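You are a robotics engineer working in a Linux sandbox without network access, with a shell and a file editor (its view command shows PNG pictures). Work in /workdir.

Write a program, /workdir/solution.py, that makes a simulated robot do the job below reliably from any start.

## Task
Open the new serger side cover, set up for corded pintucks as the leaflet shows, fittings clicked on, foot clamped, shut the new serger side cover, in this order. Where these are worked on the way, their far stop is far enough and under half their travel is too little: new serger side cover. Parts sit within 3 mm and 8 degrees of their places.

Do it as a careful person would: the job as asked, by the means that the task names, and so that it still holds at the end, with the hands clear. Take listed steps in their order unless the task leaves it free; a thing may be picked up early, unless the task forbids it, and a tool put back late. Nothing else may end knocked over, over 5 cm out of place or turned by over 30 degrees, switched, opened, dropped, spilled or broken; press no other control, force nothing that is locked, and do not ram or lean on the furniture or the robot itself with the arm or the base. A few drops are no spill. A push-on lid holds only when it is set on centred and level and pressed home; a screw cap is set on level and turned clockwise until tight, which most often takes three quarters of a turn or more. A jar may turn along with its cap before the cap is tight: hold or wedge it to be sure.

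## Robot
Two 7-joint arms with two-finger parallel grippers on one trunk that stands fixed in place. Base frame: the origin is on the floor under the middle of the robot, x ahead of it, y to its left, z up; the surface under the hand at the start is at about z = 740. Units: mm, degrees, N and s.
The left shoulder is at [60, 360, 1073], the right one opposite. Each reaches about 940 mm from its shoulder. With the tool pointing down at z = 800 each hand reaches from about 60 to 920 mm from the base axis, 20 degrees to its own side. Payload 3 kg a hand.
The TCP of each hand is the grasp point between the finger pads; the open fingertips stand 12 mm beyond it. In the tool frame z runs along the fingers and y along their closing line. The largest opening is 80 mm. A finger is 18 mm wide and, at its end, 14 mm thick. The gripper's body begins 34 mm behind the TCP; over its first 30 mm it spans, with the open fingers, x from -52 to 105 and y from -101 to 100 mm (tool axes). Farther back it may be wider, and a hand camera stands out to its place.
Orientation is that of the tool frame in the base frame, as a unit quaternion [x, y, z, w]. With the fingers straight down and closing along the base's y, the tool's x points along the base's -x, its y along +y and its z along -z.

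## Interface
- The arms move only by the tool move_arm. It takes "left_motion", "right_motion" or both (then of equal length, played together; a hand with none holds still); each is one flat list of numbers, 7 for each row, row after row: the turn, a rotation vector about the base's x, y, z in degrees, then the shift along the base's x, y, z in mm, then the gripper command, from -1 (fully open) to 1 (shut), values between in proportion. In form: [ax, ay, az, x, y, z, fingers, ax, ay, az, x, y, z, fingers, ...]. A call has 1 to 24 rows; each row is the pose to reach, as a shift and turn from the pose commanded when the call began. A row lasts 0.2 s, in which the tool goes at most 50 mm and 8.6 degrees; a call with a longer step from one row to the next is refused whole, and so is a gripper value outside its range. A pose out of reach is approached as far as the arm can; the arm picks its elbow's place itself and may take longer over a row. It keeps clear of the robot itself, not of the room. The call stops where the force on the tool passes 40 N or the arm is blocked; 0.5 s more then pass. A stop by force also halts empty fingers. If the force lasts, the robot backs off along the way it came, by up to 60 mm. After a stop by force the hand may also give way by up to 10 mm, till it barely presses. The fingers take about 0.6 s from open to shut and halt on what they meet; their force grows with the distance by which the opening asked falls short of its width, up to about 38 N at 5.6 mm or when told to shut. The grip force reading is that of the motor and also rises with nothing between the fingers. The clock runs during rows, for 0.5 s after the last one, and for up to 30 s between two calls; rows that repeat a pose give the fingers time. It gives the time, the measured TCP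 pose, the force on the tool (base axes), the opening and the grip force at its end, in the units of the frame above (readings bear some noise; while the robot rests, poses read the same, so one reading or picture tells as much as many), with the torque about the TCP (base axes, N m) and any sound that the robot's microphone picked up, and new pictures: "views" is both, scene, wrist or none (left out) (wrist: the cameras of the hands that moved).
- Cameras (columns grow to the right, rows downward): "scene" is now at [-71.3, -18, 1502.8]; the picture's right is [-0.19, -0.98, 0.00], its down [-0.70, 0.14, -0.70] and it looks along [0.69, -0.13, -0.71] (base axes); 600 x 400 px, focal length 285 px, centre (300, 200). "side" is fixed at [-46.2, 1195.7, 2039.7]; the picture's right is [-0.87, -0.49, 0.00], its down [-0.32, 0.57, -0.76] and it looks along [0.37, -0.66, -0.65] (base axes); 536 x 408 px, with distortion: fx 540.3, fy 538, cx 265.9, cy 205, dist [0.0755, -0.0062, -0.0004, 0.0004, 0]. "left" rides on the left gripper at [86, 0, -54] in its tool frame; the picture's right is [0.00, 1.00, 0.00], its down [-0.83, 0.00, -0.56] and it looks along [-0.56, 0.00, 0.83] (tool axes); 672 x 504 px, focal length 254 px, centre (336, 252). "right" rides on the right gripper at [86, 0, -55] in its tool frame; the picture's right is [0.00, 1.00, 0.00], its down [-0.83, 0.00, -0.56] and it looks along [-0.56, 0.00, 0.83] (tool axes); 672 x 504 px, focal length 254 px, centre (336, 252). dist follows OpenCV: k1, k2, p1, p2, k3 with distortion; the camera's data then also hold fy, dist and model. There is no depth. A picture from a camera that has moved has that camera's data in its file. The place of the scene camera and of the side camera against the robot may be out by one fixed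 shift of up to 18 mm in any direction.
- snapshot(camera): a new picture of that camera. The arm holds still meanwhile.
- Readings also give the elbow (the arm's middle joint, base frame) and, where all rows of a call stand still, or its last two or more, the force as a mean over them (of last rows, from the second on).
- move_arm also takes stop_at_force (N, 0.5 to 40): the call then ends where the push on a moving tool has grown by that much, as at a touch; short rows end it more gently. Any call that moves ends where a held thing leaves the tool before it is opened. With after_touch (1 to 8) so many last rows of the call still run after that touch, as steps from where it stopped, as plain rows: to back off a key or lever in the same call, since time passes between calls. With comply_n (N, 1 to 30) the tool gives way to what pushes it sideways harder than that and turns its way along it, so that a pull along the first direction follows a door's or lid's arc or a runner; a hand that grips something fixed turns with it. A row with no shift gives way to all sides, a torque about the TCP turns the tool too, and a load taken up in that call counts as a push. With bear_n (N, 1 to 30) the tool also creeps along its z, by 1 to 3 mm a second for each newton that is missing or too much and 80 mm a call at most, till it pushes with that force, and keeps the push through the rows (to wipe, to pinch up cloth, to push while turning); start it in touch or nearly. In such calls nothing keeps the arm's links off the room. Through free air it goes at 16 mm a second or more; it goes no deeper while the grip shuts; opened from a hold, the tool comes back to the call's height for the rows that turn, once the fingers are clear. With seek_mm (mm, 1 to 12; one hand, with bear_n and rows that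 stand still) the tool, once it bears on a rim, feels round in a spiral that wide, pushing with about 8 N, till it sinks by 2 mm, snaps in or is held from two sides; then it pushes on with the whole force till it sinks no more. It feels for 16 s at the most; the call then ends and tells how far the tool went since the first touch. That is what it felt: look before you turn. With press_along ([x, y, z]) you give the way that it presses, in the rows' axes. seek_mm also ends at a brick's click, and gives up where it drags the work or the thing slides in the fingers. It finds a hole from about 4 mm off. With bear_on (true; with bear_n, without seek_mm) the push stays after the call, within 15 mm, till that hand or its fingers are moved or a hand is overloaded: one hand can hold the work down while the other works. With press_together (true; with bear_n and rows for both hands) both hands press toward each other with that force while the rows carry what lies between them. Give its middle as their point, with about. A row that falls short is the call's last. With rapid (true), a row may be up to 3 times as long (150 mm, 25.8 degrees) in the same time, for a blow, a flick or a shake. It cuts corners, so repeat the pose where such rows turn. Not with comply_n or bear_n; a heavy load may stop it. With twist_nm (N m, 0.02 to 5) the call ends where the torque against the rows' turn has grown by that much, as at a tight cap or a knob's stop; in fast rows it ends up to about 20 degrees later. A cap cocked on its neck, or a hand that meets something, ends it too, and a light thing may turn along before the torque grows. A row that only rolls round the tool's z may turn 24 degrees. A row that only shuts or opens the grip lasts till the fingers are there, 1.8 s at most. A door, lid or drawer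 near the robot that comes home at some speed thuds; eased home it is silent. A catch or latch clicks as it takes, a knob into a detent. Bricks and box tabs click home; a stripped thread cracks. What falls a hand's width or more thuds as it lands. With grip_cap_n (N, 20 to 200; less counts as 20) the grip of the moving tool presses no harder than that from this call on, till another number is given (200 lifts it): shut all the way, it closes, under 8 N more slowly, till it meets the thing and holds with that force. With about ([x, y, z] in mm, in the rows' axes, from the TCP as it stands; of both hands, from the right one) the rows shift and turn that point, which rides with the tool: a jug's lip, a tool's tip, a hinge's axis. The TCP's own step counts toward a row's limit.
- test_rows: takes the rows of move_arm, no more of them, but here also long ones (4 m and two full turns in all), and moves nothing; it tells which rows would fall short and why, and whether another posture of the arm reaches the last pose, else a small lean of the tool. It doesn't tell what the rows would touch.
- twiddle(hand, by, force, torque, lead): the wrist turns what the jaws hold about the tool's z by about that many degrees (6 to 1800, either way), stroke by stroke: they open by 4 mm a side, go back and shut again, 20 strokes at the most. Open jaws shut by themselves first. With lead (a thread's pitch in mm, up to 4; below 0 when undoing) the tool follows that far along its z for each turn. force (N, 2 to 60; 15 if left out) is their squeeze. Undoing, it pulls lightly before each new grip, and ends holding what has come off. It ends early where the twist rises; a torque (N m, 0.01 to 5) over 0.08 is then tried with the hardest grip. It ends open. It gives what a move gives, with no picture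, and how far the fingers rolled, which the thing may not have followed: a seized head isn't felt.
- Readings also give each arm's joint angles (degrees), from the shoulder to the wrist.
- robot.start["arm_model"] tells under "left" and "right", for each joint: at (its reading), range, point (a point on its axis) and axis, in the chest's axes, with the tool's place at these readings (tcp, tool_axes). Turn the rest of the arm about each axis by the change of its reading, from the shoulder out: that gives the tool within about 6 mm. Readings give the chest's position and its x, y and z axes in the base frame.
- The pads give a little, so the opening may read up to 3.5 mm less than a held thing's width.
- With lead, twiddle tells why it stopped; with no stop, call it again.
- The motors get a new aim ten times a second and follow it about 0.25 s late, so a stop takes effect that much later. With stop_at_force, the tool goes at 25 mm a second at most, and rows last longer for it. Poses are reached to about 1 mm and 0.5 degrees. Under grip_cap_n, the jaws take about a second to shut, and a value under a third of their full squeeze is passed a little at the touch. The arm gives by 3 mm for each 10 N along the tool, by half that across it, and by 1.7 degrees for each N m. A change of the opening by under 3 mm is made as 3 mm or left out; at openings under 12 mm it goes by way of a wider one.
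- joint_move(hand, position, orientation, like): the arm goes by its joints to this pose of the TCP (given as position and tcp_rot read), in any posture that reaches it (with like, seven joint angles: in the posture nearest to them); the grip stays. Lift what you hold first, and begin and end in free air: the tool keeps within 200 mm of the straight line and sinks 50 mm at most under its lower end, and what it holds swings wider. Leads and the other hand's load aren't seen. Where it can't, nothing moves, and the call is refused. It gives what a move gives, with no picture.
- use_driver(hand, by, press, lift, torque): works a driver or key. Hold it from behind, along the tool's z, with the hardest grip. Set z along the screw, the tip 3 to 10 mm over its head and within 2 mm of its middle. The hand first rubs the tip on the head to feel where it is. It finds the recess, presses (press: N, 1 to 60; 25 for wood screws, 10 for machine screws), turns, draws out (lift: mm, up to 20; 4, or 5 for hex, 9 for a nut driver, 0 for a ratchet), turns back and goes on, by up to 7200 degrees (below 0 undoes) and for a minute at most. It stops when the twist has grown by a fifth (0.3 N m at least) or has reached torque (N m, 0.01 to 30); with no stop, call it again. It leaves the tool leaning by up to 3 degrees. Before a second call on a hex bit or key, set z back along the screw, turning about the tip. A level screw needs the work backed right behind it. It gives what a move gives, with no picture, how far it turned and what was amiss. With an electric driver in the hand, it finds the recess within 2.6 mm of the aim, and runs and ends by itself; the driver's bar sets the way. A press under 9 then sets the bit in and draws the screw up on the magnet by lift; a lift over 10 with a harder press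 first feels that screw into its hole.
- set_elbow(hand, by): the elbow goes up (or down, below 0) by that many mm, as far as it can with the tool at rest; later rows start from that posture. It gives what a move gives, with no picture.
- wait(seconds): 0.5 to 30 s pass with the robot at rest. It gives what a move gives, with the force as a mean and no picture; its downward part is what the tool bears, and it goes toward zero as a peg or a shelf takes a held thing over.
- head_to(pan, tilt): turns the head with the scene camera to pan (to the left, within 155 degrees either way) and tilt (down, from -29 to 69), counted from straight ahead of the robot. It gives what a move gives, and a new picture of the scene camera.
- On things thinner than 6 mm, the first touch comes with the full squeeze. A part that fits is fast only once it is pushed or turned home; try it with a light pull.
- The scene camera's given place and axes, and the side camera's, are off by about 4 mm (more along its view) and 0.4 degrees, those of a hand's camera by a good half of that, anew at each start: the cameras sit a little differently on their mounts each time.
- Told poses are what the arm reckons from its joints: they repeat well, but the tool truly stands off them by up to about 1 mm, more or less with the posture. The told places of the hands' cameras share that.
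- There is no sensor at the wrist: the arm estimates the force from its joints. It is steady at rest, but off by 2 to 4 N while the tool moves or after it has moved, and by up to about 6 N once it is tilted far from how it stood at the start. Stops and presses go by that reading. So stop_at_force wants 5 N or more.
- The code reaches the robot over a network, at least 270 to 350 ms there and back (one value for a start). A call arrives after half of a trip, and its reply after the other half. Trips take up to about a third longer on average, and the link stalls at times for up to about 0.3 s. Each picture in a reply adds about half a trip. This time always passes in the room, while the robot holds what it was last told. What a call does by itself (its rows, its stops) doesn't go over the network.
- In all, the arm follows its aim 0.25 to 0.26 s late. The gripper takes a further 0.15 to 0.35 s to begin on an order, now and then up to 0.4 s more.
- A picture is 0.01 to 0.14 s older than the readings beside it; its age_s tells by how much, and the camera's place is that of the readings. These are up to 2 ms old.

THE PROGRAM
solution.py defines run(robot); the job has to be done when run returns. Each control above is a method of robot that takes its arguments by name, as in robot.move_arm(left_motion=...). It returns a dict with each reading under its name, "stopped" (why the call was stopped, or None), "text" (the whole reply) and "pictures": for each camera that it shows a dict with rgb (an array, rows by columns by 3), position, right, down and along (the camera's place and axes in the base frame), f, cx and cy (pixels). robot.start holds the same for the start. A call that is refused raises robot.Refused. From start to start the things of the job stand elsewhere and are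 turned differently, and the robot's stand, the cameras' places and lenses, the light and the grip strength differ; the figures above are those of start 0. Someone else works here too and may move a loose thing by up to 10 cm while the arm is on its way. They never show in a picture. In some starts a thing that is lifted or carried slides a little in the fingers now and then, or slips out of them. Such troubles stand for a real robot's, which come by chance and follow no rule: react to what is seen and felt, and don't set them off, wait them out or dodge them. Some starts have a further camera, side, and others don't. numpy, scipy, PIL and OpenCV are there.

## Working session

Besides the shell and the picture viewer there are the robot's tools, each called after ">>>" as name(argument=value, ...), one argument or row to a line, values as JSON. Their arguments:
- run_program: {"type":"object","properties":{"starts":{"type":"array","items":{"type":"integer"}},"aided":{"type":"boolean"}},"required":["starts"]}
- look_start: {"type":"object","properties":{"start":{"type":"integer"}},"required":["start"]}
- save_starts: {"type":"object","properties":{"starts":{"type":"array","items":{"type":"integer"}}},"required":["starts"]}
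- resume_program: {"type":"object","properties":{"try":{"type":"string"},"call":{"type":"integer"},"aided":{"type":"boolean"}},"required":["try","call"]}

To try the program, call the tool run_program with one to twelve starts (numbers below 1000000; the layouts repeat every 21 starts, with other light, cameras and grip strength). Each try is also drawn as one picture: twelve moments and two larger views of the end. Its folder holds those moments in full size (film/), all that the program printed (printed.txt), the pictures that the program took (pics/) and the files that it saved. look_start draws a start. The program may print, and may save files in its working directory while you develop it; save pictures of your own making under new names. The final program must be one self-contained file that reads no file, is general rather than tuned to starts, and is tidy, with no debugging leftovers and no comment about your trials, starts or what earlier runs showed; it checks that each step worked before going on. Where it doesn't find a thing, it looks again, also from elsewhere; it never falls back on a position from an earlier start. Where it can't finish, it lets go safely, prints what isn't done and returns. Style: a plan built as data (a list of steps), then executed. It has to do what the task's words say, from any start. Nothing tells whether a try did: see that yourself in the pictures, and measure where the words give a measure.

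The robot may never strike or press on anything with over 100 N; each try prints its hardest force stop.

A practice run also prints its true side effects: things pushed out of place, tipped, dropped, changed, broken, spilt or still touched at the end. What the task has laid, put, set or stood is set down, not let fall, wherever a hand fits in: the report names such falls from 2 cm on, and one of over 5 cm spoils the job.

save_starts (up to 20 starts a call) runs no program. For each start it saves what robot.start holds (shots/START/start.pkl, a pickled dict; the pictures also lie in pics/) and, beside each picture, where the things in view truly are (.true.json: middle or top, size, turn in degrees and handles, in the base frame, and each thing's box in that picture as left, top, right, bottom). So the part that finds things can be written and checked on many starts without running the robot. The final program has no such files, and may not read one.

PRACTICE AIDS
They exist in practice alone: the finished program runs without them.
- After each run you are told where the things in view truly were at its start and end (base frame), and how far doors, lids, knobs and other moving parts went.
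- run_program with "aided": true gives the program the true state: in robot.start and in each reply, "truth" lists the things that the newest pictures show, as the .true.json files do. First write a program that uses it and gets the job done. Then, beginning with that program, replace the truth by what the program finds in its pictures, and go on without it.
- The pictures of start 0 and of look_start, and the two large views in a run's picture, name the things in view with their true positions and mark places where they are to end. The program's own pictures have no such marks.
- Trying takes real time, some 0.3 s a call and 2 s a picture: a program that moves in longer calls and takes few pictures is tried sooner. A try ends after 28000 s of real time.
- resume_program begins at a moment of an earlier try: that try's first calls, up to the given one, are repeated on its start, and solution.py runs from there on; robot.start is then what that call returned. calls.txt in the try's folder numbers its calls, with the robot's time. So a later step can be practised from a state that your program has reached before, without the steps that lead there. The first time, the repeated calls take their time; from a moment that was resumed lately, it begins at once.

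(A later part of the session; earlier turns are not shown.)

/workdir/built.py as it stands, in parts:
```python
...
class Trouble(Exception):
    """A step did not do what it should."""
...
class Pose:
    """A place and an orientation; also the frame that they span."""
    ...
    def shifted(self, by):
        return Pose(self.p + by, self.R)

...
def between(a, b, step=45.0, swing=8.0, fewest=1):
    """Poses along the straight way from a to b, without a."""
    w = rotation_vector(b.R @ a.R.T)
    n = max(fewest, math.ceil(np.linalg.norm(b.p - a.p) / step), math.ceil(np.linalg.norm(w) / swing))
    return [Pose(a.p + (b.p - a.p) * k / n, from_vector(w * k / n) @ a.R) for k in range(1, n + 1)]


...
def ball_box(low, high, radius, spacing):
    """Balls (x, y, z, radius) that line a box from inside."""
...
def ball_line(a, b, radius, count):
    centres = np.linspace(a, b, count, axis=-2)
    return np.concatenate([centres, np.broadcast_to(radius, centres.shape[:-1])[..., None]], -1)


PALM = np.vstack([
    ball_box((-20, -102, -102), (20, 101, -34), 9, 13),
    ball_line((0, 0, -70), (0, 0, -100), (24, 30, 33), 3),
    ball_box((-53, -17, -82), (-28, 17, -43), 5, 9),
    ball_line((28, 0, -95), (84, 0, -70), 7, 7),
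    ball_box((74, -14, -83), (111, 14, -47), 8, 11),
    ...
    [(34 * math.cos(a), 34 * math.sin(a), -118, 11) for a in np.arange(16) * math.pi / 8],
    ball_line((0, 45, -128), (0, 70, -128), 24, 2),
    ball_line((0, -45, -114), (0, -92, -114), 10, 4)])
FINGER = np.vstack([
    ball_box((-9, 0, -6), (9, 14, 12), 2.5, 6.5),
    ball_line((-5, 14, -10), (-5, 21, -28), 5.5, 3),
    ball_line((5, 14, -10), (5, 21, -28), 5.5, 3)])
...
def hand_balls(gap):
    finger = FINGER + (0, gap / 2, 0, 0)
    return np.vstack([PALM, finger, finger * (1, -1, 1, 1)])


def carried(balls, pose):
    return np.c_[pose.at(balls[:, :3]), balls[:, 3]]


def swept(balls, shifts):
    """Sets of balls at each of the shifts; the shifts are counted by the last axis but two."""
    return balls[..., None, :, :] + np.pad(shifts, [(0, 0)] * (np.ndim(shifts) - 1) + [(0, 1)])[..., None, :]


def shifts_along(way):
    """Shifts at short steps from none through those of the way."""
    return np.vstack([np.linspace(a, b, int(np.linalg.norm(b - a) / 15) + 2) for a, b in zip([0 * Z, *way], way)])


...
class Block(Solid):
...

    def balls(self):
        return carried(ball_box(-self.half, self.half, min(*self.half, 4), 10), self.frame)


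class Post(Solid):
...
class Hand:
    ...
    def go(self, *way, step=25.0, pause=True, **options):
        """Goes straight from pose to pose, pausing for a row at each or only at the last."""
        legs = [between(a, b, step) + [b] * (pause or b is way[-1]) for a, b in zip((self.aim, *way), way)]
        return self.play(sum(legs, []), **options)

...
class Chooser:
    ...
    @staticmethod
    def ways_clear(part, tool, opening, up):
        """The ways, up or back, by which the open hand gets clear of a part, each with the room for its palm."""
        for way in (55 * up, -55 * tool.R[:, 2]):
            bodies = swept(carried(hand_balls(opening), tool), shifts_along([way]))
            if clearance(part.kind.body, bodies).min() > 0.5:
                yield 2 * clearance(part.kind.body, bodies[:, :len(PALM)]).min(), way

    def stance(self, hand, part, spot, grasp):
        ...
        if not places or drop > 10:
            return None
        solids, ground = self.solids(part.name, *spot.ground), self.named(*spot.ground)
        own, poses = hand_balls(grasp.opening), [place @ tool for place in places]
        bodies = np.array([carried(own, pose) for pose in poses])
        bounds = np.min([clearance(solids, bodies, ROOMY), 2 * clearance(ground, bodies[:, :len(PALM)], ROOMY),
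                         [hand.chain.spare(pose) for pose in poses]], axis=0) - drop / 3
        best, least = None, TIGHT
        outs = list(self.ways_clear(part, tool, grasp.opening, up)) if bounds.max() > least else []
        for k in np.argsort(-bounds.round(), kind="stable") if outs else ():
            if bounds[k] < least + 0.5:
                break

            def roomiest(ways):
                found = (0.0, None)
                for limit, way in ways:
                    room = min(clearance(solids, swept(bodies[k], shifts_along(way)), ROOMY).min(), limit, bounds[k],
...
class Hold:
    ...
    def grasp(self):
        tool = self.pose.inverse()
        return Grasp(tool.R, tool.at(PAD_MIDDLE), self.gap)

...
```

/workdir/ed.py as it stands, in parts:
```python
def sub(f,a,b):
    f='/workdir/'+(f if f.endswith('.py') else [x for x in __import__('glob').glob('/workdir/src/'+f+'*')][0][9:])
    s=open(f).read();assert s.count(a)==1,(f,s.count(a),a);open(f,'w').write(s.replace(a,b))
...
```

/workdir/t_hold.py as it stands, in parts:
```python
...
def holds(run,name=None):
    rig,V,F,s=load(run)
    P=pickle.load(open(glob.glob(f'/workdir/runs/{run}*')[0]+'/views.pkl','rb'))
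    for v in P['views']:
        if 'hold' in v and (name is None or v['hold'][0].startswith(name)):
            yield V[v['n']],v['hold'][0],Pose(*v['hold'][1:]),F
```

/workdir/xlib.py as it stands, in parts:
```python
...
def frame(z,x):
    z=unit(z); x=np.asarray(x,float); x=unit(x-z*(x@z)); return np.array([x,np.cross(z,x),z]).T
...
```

```bash
cd /workdir && cat src/j_work.py
```

```text
# ---------------------------------------------------------------- the moves that the steps are made of

OUTLOOKS = {
    "left": [(430, 330, 1220, -10, 8), (380, 90, 1200, 15, 22), (620, 230, 1220, 20, -20), (620, 440, 1200, -60, 10),
             (680, 300, 1200, -105, -8)],
    "right": [(430, -450, 1220, 5, 8), (380, -190, 1200, -5, 22), (660, -380, 1220, -30, -20),
              (560, -750, 1200, -20, 10), (620, -620, 1200, 60, 10), (700, -500, 1200, 105, -8)]}
AIMS = [(35, 0, 55), (35, 0, 110), (-50, 0, 140)]
NOOKS = [(-90, -250, TABLE), (-165, -100, TABLE), (0, -350, TABLE), (110, -385, TABLE), (225, -270, TABLE),
         (170, -110, TABLE), (20, -130, BED), (-70, -70, BED), (120, -230, DECK), (0, 110, TABLE)]


def way_in(stance):
    """Where a loaded hand begins to take a stance, and the poses from there on."""
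    first, *rest = (stance.pose.shifted(by) for by in reversed(stance.loaded))
    return first, [*rest, stance.pose]


class Hold:
    """A part in a hand, how it lies in the tool's frame, and the stances in which it could be put back."""

    def __init__(self, hand, part, meant, *back):
        """The pads have centred the part, even if the tool is not quite where it was meant to be."""
        self.hand, self.part, self.gap, self.back, self.since = hand, part, hand.gap, back, len(hand.rig.sounds)
        self.settle((hand.pose.inverse() @ part.pose).shifted(-hand.pose.local(meant.p)[1] * Y))
        part.unplace()

    def settle(self, pose):
        self.pose, self.hand.load = pose, carried(self.part.kind.balls, pose)

    def is_lost(self):
        return not self.hand.is_loaded() or self.hand.gap < min(self.gap / 2, 7)

    def has_snapped(self):
        return self.hand.rig.heard(self.since)

    def end(self):
        """Notes where the part is left, and whether it has been heard to snap home."""
        self.part.pose, self.part.loose, self.hand.load = self.hand.pose @ self.pose, not self.has_snapped(), NO_LOAD

    def grasp(self):
        tool = self.pose.inverse()
        return Grasp(tool.R, tool.at(PAD_MIDDLE), self.gap)

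    def tool_for(self, leave):
        """The tool's pose that brings the part where a stance lets it go, as it lies in the fingers now."""
        return leave.pose @ leave.grasp.inverse() @ self.pose.inverse()

    def check(self):
        """Looks at the part in the fingers, and follows up any slide; they hide too much of the smallest parts."""
        if self.is_lost():
            raise Trouble(f"the {self.part.name} has slipped out of the fingers")
        if self.part.kind in (FOOT, GUIDE):
            return
        view, tool, shape = self.hand.look(), self.hand.pose, self.part.kind.shape
        still, _ = best_fit([view], shape, [tool @ self.pose], (0.4, 0.4, 0.4, 0.2, 0.2, 0.2), reaches=(3, 2))
        starts = [tool @ Pose((0, 0, 0), turn(Y, lean)) @ self.pose for lean in (0, -6, 6)]
        slides = [*np.outer((0, -4, -8, -16, -30), Z), *np.outer((4, 8, 13, 19, 30), tool.R[:, 2])]
        score, pose = best_fit([view], shape, [start.shifted(by) for start in starts for by in slides],
                               (2, 0.5, 2, 0.5, 3, 0.5), axes=tool.R, reaches=(6, 4, 2, 2))
        if score > max(still + 0.2, SURE):
            self.settle(tool.inverse() @ pose)
        if self.part.kind is BAR and (tool @ self.pose).upright:
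            self.sight_tip(view)

    def sight_tip(self, view):
        """The stem's sides tell in which direction its tip lies from the camera, and its blunt end how far away."""
        pose = self.hand.pose @ self.pose
        sight = unit((pose.p - view.pose.p) * (1, 1, 0))
        starts = [pose.shifted(by * np.cross(sight, Z)) for by in (0, -2, 2, -4, 4)]
        score, pose = best_fit([view], STEM, starts, (1, 1, 0, 0, 0, 0), reaches=(3, 2, 1.5))
        end = end_of_rod(view, pose.at(45 * Z), pose.p)
        if end is not None and abs(farther := (view.at_height(end, pose.p[2] + 2) - pose.p) @ sight + 3) < 15:
            pose = pose.shifted(farther * sight)
        if score > SURE:
            self.settle(self.hand.pose.inverse() @ pose)


class Worker:
    """Both hands at the bench."""

    def __init__(self, robot):
        self.rig, self.bench, self.hold, self.first_views, self.whim = Rig(robot), Bench(), None, [], 0.0
        self.left, self.right, self.parts = self.rig.left, self.rig.right, self.bench.parts

    def other(self, hand):
        return self.right if hand is self.left else self.left

    def obstacles(self, hand, *without):
        return self.bench.solids(*without) + [self.other(hand).bulk()]

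    def chooser(self):
        return Chooser(self.bench, (self.right, self.left), self.whim)

    def try_travel(self, hand, goal, then=()):
        """Parks the other hand, and goes to a pose from which those after it can be reached. False if it can't."""
        if goal is not hand.home:
            self.park(self.other(hand))
        solids = self.obstacles(hand)
        route = hand.plan(solids, goal, then)
        if route:
            hand.take_route(solids, route)
        return route is not None

    def park(self, hand):
        if np.linalg.norm(hand.pose.p - hand.home.p) > 10 and not self.try_travel(hand, hand.home):
            raise Trouble(f"the {hand.side} hand finds no way back")

    def travel(self, hand, goal, then=()):
        if not self.try_travel(hand, goal, then):
            raise Trouble(f"the {hand.side} hand finds no way")

    def open_to(self, hand, opening):
        """Sets the opening of the empty hand; at its home, if there is no room for that where it is."""
        if opening > hand.gap and clearance(self.obstacles(hand), carried(hand_balls(opening), hand.pose)) < 3:
            self.park(hand)
        if opening != hand.opening:
            hand.grip(opening)

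    def look_round(self, shift=0 * Z):
        """Views of the table from above."""
        views = []
        for hand in (self.left, self.right):
            self.open_to(hand, OPEN)
            for *place, azimuth, tilt in OUTLOOKS[hand.side]:
                if self.try_travel(hand, Pose(place, pointing(azimuth, tilt)).shifted(shift)):
                    views.append(hand.look())
        return views

    def look_at(self, point, size, count):
        """Close views of something at a point, from directions well apart."""
        views, machine = [], self.bench.named(*SERGER_BODY, *COVER_BODY)
        for hand in sorted((self.left, self.right), key=lambda hand: np.linalg.norm(hand.home.p - point)):
            for aim, tilt, roll in itertools.product(AIMS, (0, 30, -30, -60), (-45, 0, 45, -90, 90, -135, 135)):
                pose = placed(pointing(hand.middle + roll * hand.chain.handed, tilt), point, aim + size / 2 * Z)
                eye = pose.at(HAND_CAMERA.p)
                wanted = len(views) < count and all(unit(eye - point) @ unit(view.pose.p - point) < 0.85
                                                    for view in views)
                if wanted and hand.chain.spare(pose) > 0 and unhidden(eye, point + 10 * Z, machine):
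                    self.open_to(hand, OPEN)
                    if self.try_travel(hand, pose):
                        views.append(hand.look())
        return views

    def spot(self, part, point, count=2):
        """Finds a part from close by, round a point. False if it isn't there."""
        views = self.look_at(point, part.kind.size, count)
        if not (part.pose and part.pose.upright and self.bench.measure(part, views, least=0.8) or
                self.bench.find(part, views, around(point, 130, 3), True)):
            part.pose = None
        return part.pose is not None

    def inspect(self, part):
        part.seen = part.middle()
        self.spot(part, part.seen)
        part.located()

    def follow_up(self, hand, part, pose):
        """Measures a part where it should be now: from where the hand is, or else from other sides."""
        part.pose = pose
        if not self.bench.measure(part, [hand.look()]):
            self.inspect(part)

    def review(self, view):
        moved = self.bench.review(view)
        if moved:
            raise Trouble(f"no longer in its place: {', '.join(moved)}")
        return view

    def approach(self, part, take, onward):
        """Brings the empty hand before a part, measuring it anew on the way. Returns the pose to grip it in.

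        The arm takes a posture in which it can go on through the onward poses.
        """
        hand, entry, views = take.hand, take.pose.shifted(take.empty), []
        part.pose = take.place
        self.open_to(hand, take.grasp.opening)
        if any(self.try_travel(hand, entry.shifted(far), [entry, take.pose])
               for far in (take.empty + 40 * Z, 90 * Z, 1.5 * take.empty)):
            views.append(self.review(hand.look()))
        self.travel(hand, entry, [take.pose, *onward])
        views.append(self.review(hand.look()))
        if not self.bench.measure(part, views[-1:]) or not self.bench.measure(part, views, (3, 2, 2)):
            self.inspect(part)
            raise Trouble(f"the {part.name} wasn't seen as expected")
        change = take.place.inverse() @ part.pose
        if max(np.linalg.norm(change.p), np.linalg.norm(rotation_vector(change.R))) > 6:
            raise Trouble(f"the {part.name} has moved")
        pose = part.pose @ take.grasp
        hand.go_exactly(pose.shifted(take.empty), step=10)
        return pose

    @contextlib.contextmanager
    def reaching_in(self, hand, *way_out):
        """However the work inside ends, the hand opens as before and comes out, unless it has taken a part.

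        The way out is made of poses, or of shifts from where the hand then is.
        """
        opening = hand.opening
        try:
            yield
        finally:
            if self.hold is None:
                hand.grip(opening)
                hand.go(*(leg if isinstance(leg, Pose) else hand.aim.shifted(leg)
                          for leg in way_out or [hand.aim.backed(45)]), step=10)

    def close_on(self, hand, what, gap, slack=0.0):
        hand.grip(0)
        if not 0.9 * gap - 2 - slack < hand.gap < 1.1 * gap + 2:
            raise Trouble(f"the fingers have missed the {what}")

    def let_go(self, opening, *way_out):
        hold, self.hold = self.hold, None
        hold.end()
        hold.hand.grip(opening)
        hold.hand.must_go(*way_out, step=10)

    def set_down(self, goal, height=20.0, slack=3.0):
        """Lowers the held part from over its place till it stands. Returns how high it has come to rest."""
        hand = self.hold.hand
        hand.go_exactly(goal.shifted(height * Z), step=10)
        hand.touch(goal.shifted(-slack * Z), 4 if height > 20 else 2, near=max(slack + 3, 5))
        return hand.pose.p[2] - goal.p[2]

    def feel_in(self, goal, height):
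        """Feels round for the hole that the held part has missed, and lowers it to the goal."""
        hand = self.hold.hand
        hand.play([hand.aim] * 2, bear_n=10, seek_mm=5, press_along=[0, 0, -1])
        hand.aim = hand.pose
        goal = Pose((*hand.pose.p[:2], goal.p[2]), goal.R)
        if hand.pose.p[2] - goal.p[2] < height - 1.5:
            hand.touch(goal.shifted(-3 * Z))
        return hand.pose.p[2] - goal.p[2]

    def pick(self, part, take):
        hand, pose = take.hand, self.approach(part, take, [take.pose.shifted(by) for by in take.loaded])
        with self.reaching_in(hand, hand.aim):
            if hand.touch(pose, 6, 12) > 3:
                raise Trouble(f"something is in the way to the {part.name}")
            self.close_on(hand, part.name, take.grasp.gap, take.grasp.slack)
            self.hold = Hold(hand, part, pose, take)
        hand.must_go(*[hand.aim.shifted(by) for by in take.loaded], step=12)

    def press_on(self, hand, top):
        """Presses down with the tips of the shut fingers, from just over a pose. True if something has snapped home."""
        hand.go_exactly(top.shifted(5 * Z), step=5)
        with self.reaching_in(hand, top.shifted(25 * Z)):
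            hand.touch(top.shifted(-5 * Z), 1, 5)
            return hand.press()

    def onto_flat(self, leave):
        goal = self.hold.tool_for(leave)
        for by in leave.loaded[:0:-1]:
            leave.hand.must_go(goal.shifted(by), goal.shifted(leave.loaded[0]), step=12)
        self.set_down(goal, min(leave.spot.rise - 3, 15), 4)

    def onto_pin(self, leave):
        """A part that stops too high may have slid in the fingers, or else have missed the pin."""
        hand, goal, rise = leave.hand, self.hold.tool_for(leave), leave.spot.rise
        if self.set_down(goal, min(rise - 4, hand.pose.p[2] - goal.p[2]), 3 * (leave.spot.offset is ORIGIN)) > 6:
            self.hold.check()
            goal = self.hold.tool_for(leave)
        if (height := hand.pose.p[2] - goal.p[2]) > 6 and self.feel_in(goal, height) > 6:
            hand.go(goal.shifted(rise * Z), step=10)
            raise Trouble(f"the {self.hold.part.name} doesn't go down on its pin")

    def into_mast(self, leave):
        """Aims by the mast's mouth, with the camera that has sighted the stem's tip; then tries round that spot."""
        hand, rise = leave.hand, leave.spot.rise
        hand.go_exactly(self.hold.tool_for(leave).shifted((rise - 12) * Z), step=10)
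        view, mouth = hand.look(), Pose(leave.place.at(BAR_DEPTH * Z))
        starts = [mouth.shifted(by) for by in (0 * Z, *rings((2.5, 0), count=5))]
        score, seen = best_fit([view], MOUTH, starts, (2, 2, 0, 0, 0, 0), reaches=(3, 2, 1.5))
        aim = level(*(seen.p - mouth.p) * (score > SURE), heading(mouth.p - view.pose.p))
        for offset in aim.at([0 * Z, *rings((3, 0), count=6), *rings((5.5, 0), count=10)]):
            goal = self.hold.tool_for(leave).shifted(offset)
            if -4 < self.set_down(goal, rise - 12, 7) < 8:
                return
            hand.must_go(goal.shifted(rise * Z), step=10)
            self.hold.check()
        raise Trouble("the thread bar doesn't go into the mast")

    def put(self, leave, snaps=False):
        """Brings the held part to a spot, lets it go there, and measures where it has come to rest."""
        hand, part, ground = leave.hand, self.hold.part, leave.spot.ground[0]
        self.travel(hand, *way_in(leave))
        self.hold.check()
        (self.into_mast if ground == "mast" else self.onto_pin if ground.startswith("pin") else self.onto_flat)(leave)
        if snaps and not self.hold.has_snapped():
            hand.press()
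        self.let_go(leave.grasp.opening, hand.pose.shifted(leave.empty))
        self.follow_up(hand, part, leave.place)
        if snaps and part.loose:
            raise Trouble(f"the {part.name} hasn't snapped on")

    def bring(self, parts, targets, snaps=False):
        """Brings one of the parts to one of the targets, in as many carries as it takes. Returns that part."""
        for _ in range(8):
            _, part, take, leave = self.chooser().next_leg(parts, targets)
            self.pick(part, take)
            self.put(leave, snaps and leave.spot in targets)
            if leave.spot in targets:
                if not part.is_at(leave.place, 4 if leave.spot.ground[0] != "bed" else 12):
                    raise Trouble(f"the {part.name} doesn't stand where it was put")
                return part
        raise Trouble(f"the {parts[0].name} doesn't get to its place")

    def seek(self, part, views):
        """Looks closely wherever the views suggest that a lost part is, and then where they can't see."""
        for pose in self.bench.candidates(part, views, around(part.seen, 500, 5), True)[:4]:
            self.bench.note(part, pose)
            if self.spot(part, part.middle()):
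                return
        nooks = self.bench.serger.at(NOOKS)
        below = vec(*part.seen[:2], min(part.seen[2], self.bench.floor_at(part.seen) + 10))
        for point in [below, *sorted(nooks, key=lambda nook: np.linalg.norm((nook - part.seen)[:2]))]:
            if self.spot(part, point, 1) and self.spot(part, part.middle()):
                return

    def search(self):
        """Looks the table over again, for what is lost and for whatever that has hit."""
        views = self.look_round()
        for view in views:
            view.compare(min(self.first_views, key=lambda first: np.linalg.norm(first.pose.p - view.pose.p)))
        for part in self.parts.values():
            large = part.kind not in (FOOT, GUIDE, STAND)
            if part.loose and part.pose and large and not self.bench.measure(part, views):
                part.unplace()
        for part in sorted(self.parts.values(), key=lambda part: -part.kind.size):
            if part.pose is None and part.kind is not STAND:
                self.seek(part, views)

    def free_hands(self):
        """Puts down what is held, at the first free place that there is a way to, or else where it was taken from."""
        hold = self.hold
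        if hold and hold.is_lost():
            self.hold = None
            hold.end()
            hold.part.unplace()
        elif hold:
            stances = itertools.chain(self.chooser().ways_down(hold.hand, hold.part, hold.grasp()), hold.back)
            leave = next((leave for leave in stances if self.try_travel(hold.hand, *way_in(leave))), None)
            if leave is None:
                raise Trouble(f"there is no place to put the {hold.part.name} down")
            self.put(leave)

    def recover(self):
        """After a trouble: frees the hands, and finds again what has been lost sight of."""
        self.free_hands()
        if self.first_views and any(part.pose is None for part in self.parts.values()):
            self.search()
```

```bash
cd /workdir && cat src/k_job.py; cat ed.py; cat t_choose.py; cat mk.sh; cat /tmp/ch_old_a.txt | head -40; grep -n "hand_balls\|PALM" src/*.py devtail.py t_choose.py t_sim.py t_state.py t_fixed.py
```

```text
# ---------------------------------------------------------------- the steps

FOOT_READY, FOOT_SEAT = level(-64, -70.4, BED, -90), level(-29.6, -70.4, BED, -90)
GUIDE_READY, GUIDE_SEAT = level(-116, -118, BED, -42), level(-74.4, -66.6, 849, -90)
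TOE_GRASP = tipped(vec(0, -16, 1.3), 90, 48)
HOLDERS = ("holder 1", "holder 2", "holder 3")


def by_the_tube(guide, tilt, height):
    return guide @ tipped(vec(4, -1, height), 90, tilt)


class Job(Worker):
    """Each step raises Trouble unless it has seen, felt or heard that it worked, and may then be begun anew."""

    def survey(self):
        self.stand_clear()
        views = self.look_round(self.whim * CHANCE.uniform((-20, -20, -10), (20, 20, 0)))
        found = calibrate((self.left, self.right), views)
        self.bench.find_all(views)
        self.bench.map_clutter(views, found)
        self.first_views, self.rig.table_edge = views, self.bench.front
        foot, guide = self.parts["foot"], self.parts["guide"]
        unseen = [part for part in self.parts.values() if part.pose is None and part.kind is not STAND]
        for part in unseen:
            part.seen = guide.located().middle() if part is foot else self.bench.serger.at((0, -200, TABLE))
            if not (part is foot and self.spot(foot, foot.seen)):
                self.seek(part, views)
        if unseen:
            self.bench.map_clutter(views, found)

    def see_at_plate(self, hand, part):
        """Measures the foot or the guide against the needle plate. Returns its pose on the serger."""
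        self.open_to(hand, OPEN)
        self.travel(hand, self.bench.serger @ Pose((-115, -70, 925), pointing(0, 0)))
        view = hand.look()
        self.bench.find_plate(view)
        u, v, z = self.bench.plate.local(part.pose.p)
        starts = [Pose(self.bench.plate.at((u + by, v, BED if z > BED - 2.5 else z)), part.pose.R)
                  for by in (0, -3, 3, -7)]
        score, pose = best_fit([view], part.kind.shape, starts, (3, 3, 0, 0, 0, 4), reaches=(6, 4, 2, 1.5))
        if score < 0.55:
            self.inspect(part)
            raise Trouble(f"the {part.name} isn't where it was put")
        turned, part.pose = wrapped(pose.yaw - part.pose.yaw), pose
        if abs(turned) > 90:
            raise Trouble(f"the {part.name} lies the wrong way round")
        return self.bench.plate.inverse() @ pose

    def lay(self, name, place):
        """Lays the foot or the guide ready on the bed, unless it lies there about as it should."""
        part, place = self.parts[name], self.bench.serger @ place
        if part.pose is None or not part.is_at(place, 40):
            self.inspect(part)
        if not part.is_at(place, 12, 15):
            self.bring([part], [Spot([place], ("bed", "cover top"), 12)])
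        if not part.is_at(place, 12, 15):
            raise Trouble(f"the {name} has turned as it was laid down")

    def cover_grasp(self, angle):
        handle = self.bench.cover_frame(angle).at((-29.5, 5.5, 83))
        return placed(pointing(self.bench.serger.yaw + 90, angle / 5 - 80), handle, (7, 0, 8))

    def swing_cover(self, angle):
        hand, start, heard = self.left, self.bench.cover, len(self.rig.sounds)
        arc = [self.cover_grasp(a) for a in np.linspace(start, angle + 3, int(abs(angle - start) / 2) + 2)]
        self.open_to(hand, 56)
        self.travel(hand, arc[0].backed(45), arc)
        with self.reaching_in(hand):
            hand.touch(arc[0], 5, 12)
            self.close_on(hand, "cover's handle", 40)
            hand.play(arc[1:] + arc[-1:])
            for beyond in range(1, -11, -2) if angle == 0 else ():
                if self.rig.heard(heard) or not hand.go(self.cover_grasp(beyond), step=1.5):
                    break
            self.bench.cover = float(min(np.arange(0, COVER_TRAVEL + 1),
                                         key=lambda a: np.linalg.norm(self.cover_grasp(a).p - hand.pose.p)))
            if hand.gap < 30 or abs(self.bench.cover - angle) > 4 or angle == 0 and not self.rig.heard(heard):
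                raise Trouble("the cover hasn't come along")
        self.bench.cover = angle

    @contextlib.contextmanager
    def by_the_toe(self, hand, pose):
        """Grips the foot's toe just over the plate, from the tool's pose for that. Gives the lift to slide it with."""
        back = self.bench.serger.R @ vec(-25, 0, 15)
        self.open_to(hand, 30)
        self.travel(hand, pose.shifted(back), [pose])
        hand.go_exactly(pose.shifted(4 * Z), step=8)
        hand.touch(pose.shifted(-4 * Z), 1)
        lift = (hand.pose.p[2] - pose.p[2] + 0.3) * Z
        with self.reaching_in(hand, back):
            hand.go_exactly(pose.shifted(lift))
            self.close_on(hand, "foot", 18)
            try:
                yield lift + 0.4 * Z
            finally:
                moved = hand.pose @ TOE_GRASP.inverse()
                self.parts["foot"].pose = level(*moved.p[:2], BED, moved.yaw)

    def slide_foot(self):
        hand, foot, serger = self.right, self.parts["foot"], self.bench.serger
        if not foot.is_at(serger @ FOOT_SEAT, 25):
            self.lay("foot", FOOT_READY)
        self.see_at_plate(hand, foot)
        pose, goal = foot.pose @ TOE_GRASP, self.bench.plate @ FOOT_SEAT @ TOE_GRASP
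        for _ in range(4):
            with self.by_the_toe(hand, pose) as lift:
                if (np.abs((goal.p - pose.p) @ serger.R[:, :2]) > (22, 3)).any():
                    hand.go_exactly(goal.shifted(lift - 20 * serger.R[:, 0]), step=2, stop_at_force=15)
                hand.go_exactly(goal.shifted(lift), step=1.5, stop_at_force=15)
            seen = self.see_at_plate(hand, foot)
            error = FOOT_SEAT.p - seen.p
            if (np.abs(error[:2]) < (0.8, 1.1)).all() and abs(seen.yaw - FOOT_SEAT.yaw) < 2.5:
                return
            pose, goal = goal, goal.shifted(serger.R @ (error * (1, 1, 0)))
        raise Trouble("the foot doesn't come to its place under the presser bar")

    def lever_push(self, angle, lift=0.0):
        u, _, z = Pose(LEVER_PIVOT, turn(Y, -angle)).at((-23, 0, 0))
        return self.bench.serger @ tipped(vec(u - 10, 37.2, z + 8 + lift), -90, -78)

    def clamp_foot(self):
        hand, aside = self.left, 35 * self.bench.serger.R[:, 1]
        self.open_to(hand, 0)
        self.travel(hand, self.lever_push(0, 12).shifted(aside), [self.lever_push(0), self.lever_push(60)])
        hand.go_exactly(self.lever_push(0, 6), step=6, stop_at_force=9)
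        heard = len(self.rig.sounds)
        with self.reaching_in(hand, self.lever_push(45, 6), self.lever_push(45, 8).shifted(aside)):
            hand.play([self.lever_push(angle) for angle in range(0, 41, 3)])
            for angle in range(45, 90, 6):
                clicked = self.rig.heard(heard)
                if not hand.go(self.lever_push(angle), step=1.3) or clicked:
                    break
        if not self.rig.heard(heard):
            raise Trouble("the lever hasn't clicked down")

    def try_foot(self):
        """Tries the foot with a light pull and push, which also draws its pin into the notch from just beside it."""
        hand, foot = self.right, self.parts["foot"]
        error = FOOT_SEAT.p[0] - self.see_at_plate(hand, foot).p[0]
        onward = math.copysign(1, error) * self.bench.serger.R[:, 0]
        with self.by_the_toe(hand, foot.pose @ TOE_GRASP):
            start, reached = hand.aim, []
            for by in (3, -2, 3):
                hand.go(start.shifted((abs(error) + by) * onward), step=1)
                reached.append(hand.pose.p @ onward)
            hand.go(start.shifted(abs(error) * onward), step=1)
        if np.ptp(reached) > 2.2 or (np.abs(self.see_at_plate(hand, foot).p - FOOT_SEAT.p)[:2] > (0.9, 1.8)).any():
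            raise Trouble("the foot isn't held")
        foot.loose = False

    def drop_in_guide(self, hand, tilt):
        """Takes the guide by its tube, the only grip that has room at the pocket, and lowers it in."""
        guide, seat = self.parts["guide"], self.bench.plate @ GUIDE_SEAT
        pose = by_the_tube(guide.pose, tilt, 6)
        self.open_to(hand, 14)
        self.travel(hand, pose.shifted(25 * Z), [pose, by_the_tube(seat, tilt, 16), by_the_tube(seat, tilt, 6)])
        hand.go_exactly(pose.shifted(12 * Z), step=8)
        hand.must_go(pose.shifted(3 * Z), step=4)
        hand.touch(pose.shifted(-4 * Z), 0.7, 5)
        height = 6.6 + hand.pose.p[2] - pose.p[2]
        with self.reaching_in(hand, pose.shifted(25 * Z)):
            if abs(height - 6.4) > 2.5:
                raise Trouble("the fingers don't come down beside the guide's tube")
            hand.go(by_the_tube(guide.pose, tilt, height))
            self.close_on(hand, "guide", 9.5)
            self.hold = Hold(hand, guide, pose)
        goal = by_the_tube(seat, tilt, height)
        hand.must_go(hand.aim.shifted(4 * Z), goal.shifted(10 * Z), step=9)
        for offset in ((0, 0), (-1.2, 0), (1.2, 0), (0, 1.2), (0, -1.2), (-2.4, 0), (2.4, 0)):
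            if self.set_down(goal.shifted(seat.R @ vec(*offset[::-1], 0)), 7) < 3.5:
                break
        self.let_go(15, hand.pose.shifted(22 * Z))

    def guide_hand(self):
        """The hand that has room to carry the guide into its pocket, and how it leans for that."""
        def room(hand, tilt):
            way = [by_the_tube(self.bench.serger @ place, tilt, 10) for place in (GUIDE_READY, GUIDE_SEAT)]
            return min(hand.arm_room(self.bench.solids(), way), GOOD)
        return max(((self.right, 40), (self.left, -53)), key=lambda pair: room(*pair))

    def seat_guide(self):
        guide, serger, (hand, tilt) = self.parts["guide"], self.bench.serger, self.guide_hand()
        if guide.loose and not guide.is_at(serger @ GUIDE_SEAT, 8, 90):
            self.lay("guide", GUIDE_READY)
        if guide.loose and np.linalg.norm((self.see_at_plate(hand, guide).p - GUIDE_SEAT.p)[:2]) > 4:
            self.drop_in_guide(hand, tilt)
        if guide.loose:
            top = tipped(guide.pose.at((4, 0, 15.3)), serger.yaw, tilt)
            hand.grip(0)
            if np.linalg.norm(hand.pose.p - top.p) > 30:
                self.travel(hand, top.shifted(20 * Z), [top])
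            if not self.press_on(hand, top):
                raise Trouble("the guide hasn't snapped in")
        guide.pose, guide.loose = self.bench.plate @ GUIDE_SEAT, False

    def mount(self, names, pin, height, snaps=False):
        """Puts one of the named parts on a pin. A holder may slide down the last bit, where no hand fits in."""
        parts, seat = [self.parts[name] for name in names if self.parts[name].loose], self.bench.seat(pin, height)
        seats = [seat] + [seat.raised(8), seat.raised(17)] * (names is HOLDERS)
        there = [part for part in parts if not snaps and part.is_at(seat.poses[0], 4)]
        if parts:
            (there[0] if there else self.bring(parts, seats, snaps)).loose = False

    def in_mast(self, angle, rise, cost):
        return Spot([self.bench.serger @ level(*MAST, MAST_TOP - BAR_DEPTH, 90 + angle)], ("mast",), rise, cost)

    def raise_bar(self):
        bar = self.parts["bar"]
        masts = [self.in_mast(angle, BAR_DEPTH + 20, 0.03 * abs(angle)) for angle in range(-180, 180, 20)]
        if bar.loose and not bar.is_at(masts[0].poses[0], 4):
            self.bring([bar], masts)

    def bar_askew(self):
        self.inspect(self.parts["bar"])
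        return wrapped(self.parts["bar"].pose.yaw - self.bench.serger.yaw - 90)

    def swing_bar(self, askew):
        """Turns the bar in the mast, as far toward its place as a hand gets. If it has snapped in, it is drawn up."""
        bar, heard = self.parts["bar"], len(self.rig.sounds)
        masts = [self.in_mast(share * askew, 0, 6 * share) for share in (0, 0.3, 0.55, 0.75)]
        _, _, take, leave = self.chooser().next_leg([bar], masts)
        hand, angle = take.hand, wrapped(leave.place.yaw - bar.pose.yaw)
        arc = [spun(take.pose, part, bar.pose.p) for part in np.linspace(0, angle, int(abs(angle) / 4) + 2)]
        while len(arc) > 3 and hand.arm_room(self.bench.solids(), arc) < 0:
            del arc[-2:]
        pose = self.approach(bar, take, arc)
        arc, lift = [pose @ take.pose.inverse() @ turned for turned in arc], 0 * Z if bar.loose else 16 * Z
        with self.reaching_in(hand, take.empty):
            hand.touch(pose, 6, 12)
            self.close_on(hand, "thread bar", take.grasp.gap)
            hand.must_go(pose.shifted(lift), step=2)
            hand.play([turned.shifted(lift) for turned in arc + arc[-1:]])
            hand.touch(hand.aim.shifted(-lift), 2)
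            bar.pose = spun(bar.pose, heading(hand.pose.R[:, 2]) - heading(pose.R[:, 2]), bar.pose.p)
            bar.loose = not self.rig.heard(heard)

    def turn_bar(self):
        self.raise_bar()
        for _ in range(6):
            askew = self.bar_askew()
            if abs(askew) < (3 if self.parts["bar"].loose else 6):
                return
            self.swing_bar(askew)
        raise Trouble("the thread bar doesn't come round")

    def click_bar(self):
        hand, bar = self.right, self.parts["bar"]
        if bar.loose:
            crown = bar.located().pose.at((0, 0, 177))
            tops = (tipped(crown, azimuth, tilt)
                    for tilt in (-50, -65, -35) for azimuth in self.bench.serger.yaw + vec(0, 20, 40, -20))
            self.open_to(hand, 0)
            top = next((top for top in tops if self.try_travel(hand, top.shifted(25 * Z), [top])), None)
            bar.loose = not (top and self.press_on(hand, top))
        self.turn_bar()
        if bar.loose:
            raise Trouble("the thread bar hasn't snapped in")

    def stand_clear(self):
        for hand in (self.left, self.right):
            self.park(hand)


# ---------------------------------------------------------------- the plan

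PLAN = [
    ("look the table over", Job.survey),
    ("lay the foot ready on the needle plate", Job.lay, "foot", FOOT_READY),
    ("lay the guide ready on the bed", Job.lay, "guide", GUIDE_READY),
    ("open the side cover", Job.swing_cover, COVER_TRAVEL),
    ("slide the foot under the presser bar", Job.slide_foot),
    ("clamp the foot with the lever", Job.clamp_foot),
    ("try the foot with a light pull", Job.try_foot),
    ("click the guide into its pocket", Job.seat_guide),
    ("put a cone holder on the middle pin", Job.mount, HOLDERS, 1, DECK),
    ("put a cone holder on the left pin", Job.mount, HOLDERS, 0, DECK),
    ("put a cone holder on the right pin", Job.mount, HOLDERS, 2, DECK),
    ("put the yellow cone on the middle pin", Job.mount, ["yellow cone"], 1, DECK + 4),
    ("put the orange cone on the left pin", Job.mount, ["orange cone"], 0, DECK + 4),
    ("put the blue cone on the right pin", Job.mount, ["blue cone"], 2, DECK + 4),
    ("put the cord reel on the front pin", Job.mount, ["reel"], 3, DECK),
    ("click the cap on over the reel", Job.mount, ["cap"], 3, DECK + 36, True),
    ("stand the thread bar in the mast", Job.raise_bar),
    ("turn the bar's long arm to the left", Job.turn_bar),
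    ("click the bar home", Job.click_bar),
    ("shut the side cover", Job.swing_cover, 0.0),
    ("take the hands clear", Job.stand_clear)]
TRIES = 12


def carry_out(job, title, action, *arguments):
    """Does one step, beginning anew after each trouble. False if it can't be done."""
    for attempt in range(TRIES):
        try:
            job.whim = min(attempt, 3.0)
            if attempt:
                job.recover()
            action(job, *arguments)
            print(f"done: {title}")
            return True
        except Exception as trouble:
            print(f"trouble: {title}: {trouble}")
    return False


def run(robot):
    job = Job(robot)
    for number, step in enumerate(PLAN):
        if not carry_out(job, *step):
            for action in (job.free_hands, job.stand_clear):
                    action()
            print("not done:", "; ".join(title for title, *_ in PLAN[number:]))
            return
def sub(f,a,b):
    f='/workdir/'+(f if f.endswith('.py') else [x for x in __import__('glob').glob('/workdir/src/'+f+'*')][0][9:])
    s=open(f).read();assert s.count(a)==1,(f,s.count(a),a);open(f,'w').write(s.replace(a,b))
def between(f,a,b,new):
    """replace from the start of a up to (not including) b"""
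    f='/workdir/'+(f if f.endswith('.py') else [x for x in __import__('glob').glob('/workdir/src/'+f+'*')][0][9:])
    s=open(f).read();assert s.count(a)==1,(f,s.count(a),a);i=s.index(a);j=s.index(b,i+1) if b else len(s);open(f,'w').write(s[:i]+new+s[j:])
from t_fit import *
import time,built
from t_state import state,worst
def run_of(s): return sorted(glob.glob(f'runs/0[34]*_start{s}/state_*.b64'),key=lambda f:(f[5:8] not in('042','039','036','037'),f[5:8],-int(f.split('_')[-1][:-4])))
def bench_of(s):
    fs=run_of(s);last=fs[-1].split('/')[1];ns=sorted(int(f.split('_')[-1][:-4]) for f in fs if f.split('/')[1]==last)
    b=next(b for b in (state(last,n).bench for n in ns[1:]) if b.clutter)
    for k,p in truth(s):
        if k in('foot',) and b.parts[k].pose is None: b.parts[k].pose=p
    return b
H=('holder 1','holder 2','holder 3')
JOBS=[(('foot',),None,FOOT_READY),(('guide',),None,GUIDE_READY),(H,1,DECK),(H,0,DECK),(H,2,DECK),(('yellow cone',),1,DECK+4),(('orange cone',),0,DECK+4),(('blue cone',),2,DECK+4),(('reel',),3,DECK),(('cap',),3,DECK+36),(('bar',),None,None)]
def targets(b,names,pin,h):
    if pin is not None:
        seat=b.seat(pin,h);return [seat]+[seat.raised(8),seat.raised(17)]*(names==H)
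    if h is not None: return [Spot([b.serger@h],('bed','cover top'),12)]
    return [Spot([b.serger@level(*MAST,MAST_TOP-35,90+a)],('mast',),55,0.03*abs(a)) for a in range(-180,180,20)]
def tl(R): return math.copysign(math.degrees(math.acos(-R[2,2])),tilt_of(R))
def told(leg):
    _,p,a,c=leg;o=c.spot.offset
    return ("~"*int(a.grasp.slack>0)+f"{a.hand.side[0].upper()}{tl(a.pose.R):.0f}"+(f">{tl(c.pose.R):.0f}" if abs(tl(a.pose.R)-tl(c.pose.R))>1 else '')+f"({a.score:.0f}{'s'*(len(a.loaded)>1)},{c.score:.0f})"+(f'^{o.p[2]:.0f}' if o.p[2]>1 and o.R[2,2]>0.9999 else '')+(f'L{math.degrees(math.acos(o.R[2,2])):.0f}' if o.R[2,2]<0.9999 else '')).replace('(12,12)','')
def legs(rig,b,names,pin,h):
    T=targets(b,names,pin,h);out=[];parts=[b.parts[n] for n in names if b.parts[n].loose]
    for rep in range(5):
        try: leg=Chooser(b,(rig.right,rig.left)).next_leg(parts,T)
        except Trouble as t: out.append('!!');break
        leg.part.pose=leg.leave.place;done=leg.leave.spot in T
        out.append(('ASIDE' if leg.part not in parts else '')+told(leg)+('' if done else '@'+leg.leave.spot.ground[0][0]+'u'*(not leg.part.pose.upright))+(f'a{leg.leave.spot.cost/.03:.0f}' if done and h is None else ''))
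        if done: leg.part.loose=False;return '+'.join(out)
    parts[0].pose,parts[0].loose=T[0].poses[0],False
    return '+'.join(out)
if __name__=='__main__':
  for s in map(int,sys.argv[1:]):
    rig=Rig(Fake(s));b=bench_of(s);line=[];t0=time.time()
    for k,job in enumerate(JOBS):
        if k==2: b.cover=55;b.parts['foot'].pose=b.serger@FOOT_SEAT;b.parts['guide'].pose=b.serger@GUIDE_SEAT
        line.append(job[0][0][:3]+':'+legs(rig,b,*job))
    print(s,' '.join(line),f'{time.time()-t0:.0f}s',flush=True)
#!/bin/bash
cd /workdir; if [ "$1" = final ]; then cat src/*.py > solution.py; else cat src/*.py devtail.py > solution.py; fi; python -m py_compile solution.py && python -m pyflakes solution.py 2>/dev/null | head; wc -l solution.py
0 foo:L35(9,7) gui:L30(12,11) hol:R10 hol:R10 hol:R40(6s,11) yel:R0 ora:R0 blu:R0 ree:R-60(12,6) cap:R10(12,11) bar:R-90>90a60 16s
1 foo:L35(8,7) gui:L30(12,11) hol:R10 hol:R10 hol:R10 yel:R0 ora:R10 blu:R40(12s,12) ree:R-60(12,6) cap:R10(12,11) bar:R-90a0 16s
2 foo:L35(8,7) gui:L30(3,11) hol:R40(12,11)^17 hol:R-10(12,11) hol:R-10(12,7) yel:R-50(12,9) ora:R-20(12,11) blu:R30 ree:R-60(12,6) cap:R10(12,11) bar:R-90(11,11)a0 45s
3 foo:L30(9,5) gui:L30(12,11) hol:R10 hol:R10 hol:R10 yel:R0 ora:R0 blu:R20(11s,12) ree:R-60(12s,6) cap:R10(12,11) bar:R90>-90a0 15s
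4 foo:L30(9,5) gui:L30(12,11) hol:R10 hol:R10 hol:ASIDER0@t+R30(12s,12) yel:R0 ora:R0 blu:R0 ree:R-60(12,6) cap:R10(12,11) bar:R-90>90a40 15s
5 foo:L30(9,5) gui:L30(12,11) hol:R10 hol:R10 hol:R10 yel:R0 ora:R0 blu:R10 ree:R-60(12,6) cap:R10(12,11) bar:R-89a0 20s
6 foo:L35(9,7) gui:L30(12,11) hol:R10 hol:R10 hol:R10 yel:R0 ora:R0 blu:R50(12s,12) ree:R-60(12s,6) cap:R10(12,11) bar:R-90>90(7,12)a40 13s
7 foo:L35(8,7) gui:L30(12,11) hol:R10 hol:R10 hol:R10 yel:R0 ora:R0 blu:R40(12s,12) ree:R-60(12,6) cap:R10(12,11) bar:R-90>90a60 13s
8 foo:L30(9,5) gui:L30(12,11) hol:R10 hol:R10 hol:R10 yel:R0 ora:R0 blu:R0 ree:R-60(12,6) cap:R20 bar:R-90a0 25s
9 foo:L35(8,7) gui:L30(12,11) hol:L-30 hol:R-10 hol:R-50(7s,12) yel:R50(12,10) ora:R10 blu:R10 ree:R-60(12,6) cap:R10(12,11) bar:R-90>90a40 29s
10 foo:L30(9,5) gui:L30(12,11) hol:R10 hol:R10 hol:R10 yel:R0 ora:R0 blu:R0 ree:R-60(12,6) cap:R10(12,11) bar:R-90>90(8,12)a40 16s
src/b_body.py:18:PALM = np.vstack([
src/b_body.py:36:def hand_balls(gap):
src/b_body.py:38:    return np.vstack([PALM, finger, finger * (1, -1, 1, 1)])
src/d_hand.py:45:        return np.vstack([hand_balls(max(self.gap, self.opening)), self.load])
src/i_stance.py:47:            bodies = swept(carried(hand_balls(opening), tool), shifts_along([way]))
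src/i_stance.py:49:                yield 2 * clearance(part.kind.body, bodies[:, :len(PALM)]).min(), way
src/i_stance.py:60:        own, poses = hand_balls(grasp.opening), [place @ tool for place in places]
src/i_stance.py:62:        bounds = np.min([clearance(solids, bodies, ROOMY), 2 * clearance(ground, bodies[:, :len(PALM)], ROOMY),
src/j_work.py:117:        if opening > hand.gap and clearance(self.obstacles(hand), carried(hand_balls(opening), hand.pose)) < 3:
```

```bash
cd /workdir && export OMP_NUM_THREADS=1 && python - <<'E'
from ed import *
sub('b_',"""    ball_line((0, 45, -128), (0, 70, -128), 24, 2),
    ball_line((0, -45, -114), (0, -92, -114), 10, 4)])""","""    ball_box((-35, -90, -140), (35, -11, -98), 17, 12),
    *(ball_line((x, -35, -90), (x, -91, -90), 10, 6) for x in (-15, 15)),
    ball_line((0, 45, -114), (0, 92, -114), 10, 4)])""")
between('b_',"def hand_balls(gap):","def carried(","")
sub('d_','''    def balls(self):
        """The hand and what it holds, in the tool's frame."""
        return np.vstack([hand_balls(max(self.gap, self.opening)), self.load])
''','''    def body(self, gap):
        """The palm and then the fingers, in the tool's frame. The left hand is the right one's mirror image."""
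        finger = FINGER + (0, gap / 2, 0, 0)
        return np.vstack([PALM * (1, self.chain.handed, 1, 1), finger, finger * (1, -1, 1, 1)])

    def balls(self):
        """The hand and what it holds."""
        return np.vstack([self.body(max(self.gap, self.opening)), self.load])
''')
sub('i_','''    def ways_clear(part, tool, opening, up):''','''    def ways_clear(part, body, tool, up):''')
sub('i_','''swept(carried(hand_balls(opening), tool), shifts_along([way]))''','''swept(carried(body, tool), shifts_along([way]))''')
sub('i_','''own, poses = hand_balls(grasp.opening), ''','''own, poses = hand.body(grasp.opening), ''')
sub('i_','''self.ways_clear(part, tool, grasp.opening, up)''','''self.ways_clear(part, own, tool, up)''')
sub('j_','''carried(hand_balls(opening), hand.pose)''','''carried(hand.body(opening), hand.pose)''')
sub('j_','''            hand.go(goal.shifted(rise * Z), step=10)
            raise Trouble(f"the {self.hold.part.name} doesn't go down on its pin")''','''            hand.go(Pose((*hand.pose.p[:2], goal.p[2] + rise), goal.R), step=5, stop_at_force=25)
            raise Trouble(f"the {self.hold.part.name} doesn't go down on its pin")''')
E
./mk.sh; ls -la built.py; head -c 600 t_fit.py; echo; grep -n "built" mk.sh t_fit.py dev.py | head; cat t_fixed.py | head -40
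```

```text
2640 solution.py
-rw-r--r-- 1 agent agent 128929 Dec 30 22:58 built.py
from t_cache import *
SHAPES={'holder':HOLDER.shape,'reel':REEL.shape,'cap':CAP.shape,'foot':FOOT.shape,'guide':GUIDE.shape,'stand':STAND.shape,**{c:cone_kind(c).shape for c in ('orange','yellow','blue')}}
def overlay(v,shape,pose,half=40,s=4,gain=1.0,found=True):
    c=v.project(pose.at(np.vstack([p for _,p in shape.pieces] or [shape.edges.reshape(-1,3)]))).mean(0).round().astype(int)
    M=np.array([[s,0,-(c[0]-half)*s],[0,s,-(c[1]-half)*s]],float)
    im=cv2.warpAffine(np.uint8(np.clip(v.raw/v.white*220*gain,0,255)),M,(2*half*s,2*half*s),flags=cv2.INTER_CUBIC)
    for col,spots,n in shape.o
dev.py:5:if open('/workdir/built.py').read()!=source():
dev.py:6:    open(f'/workdir/built.{os.getpid()}','w').write(source());os.replace(f'/workdir/built.{os.getpid()}','/workdir/built.py')
dev.py:7:from built import *
from t_run import *
job=Job(Fake(0));b=job.bench
seen=set()
def best(h,way,gap,*without):
    S=b.solids(*without);h.gap=h.opening=gap
    Q=h.postures_for(S,way);r=h.hand_room(b.solids('bed','cover top','table',*without),way).min()
    return f'{Q[0][0]:5.2f}/{Q[0][1]:2.0f}/{r:2.0f}' if Q else '     --    '
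for s in range(21):
    F=true_frame(s)
    if tuple(F.p) in seen: continue
    seen.add(tuple(F.p));b.serger=F;b.cover=0;L=[];l,r=job.left,job.right
    for t in (14,22,30):
        g=F@level(*FOOT_READY,-90)@placed(pointing(90,t),vec(0,-8,-2.5),PAD_TIP)
        L.append(f'lay{t} '+best(l,[g.shifted(F.R@vec(-15,0,20)),g],28))
    arc=[job.cover_grasp(a) for a in np.linspace(-5,58,10)]
    L.append('cov '+best(l,[arc[0].backed(45),*arc,arc[-1].backed(45)],56,*COVER_BODY))
    b.cover=55
    L.append('lev '+best(l,[job.lever_push(0,12).shifted(35*F.R[:,1]),job.lever_push(0),job.lever_push(60)],0,'lever'))
    for t in (12,20,28):
        g=F@level(*GUIDE_SEAT,-90)@placed(pointing(90,t),vec(4,-2.5,6.4),PAD_TIP)
        L.append(f'gui{t} '+best(l,[g.shifted(25*Z),g],16))
    L.append('R '+best(r,[g.shifted(25*Z),g],16))
    print(s,F.p[:2],' '.join(L))
```

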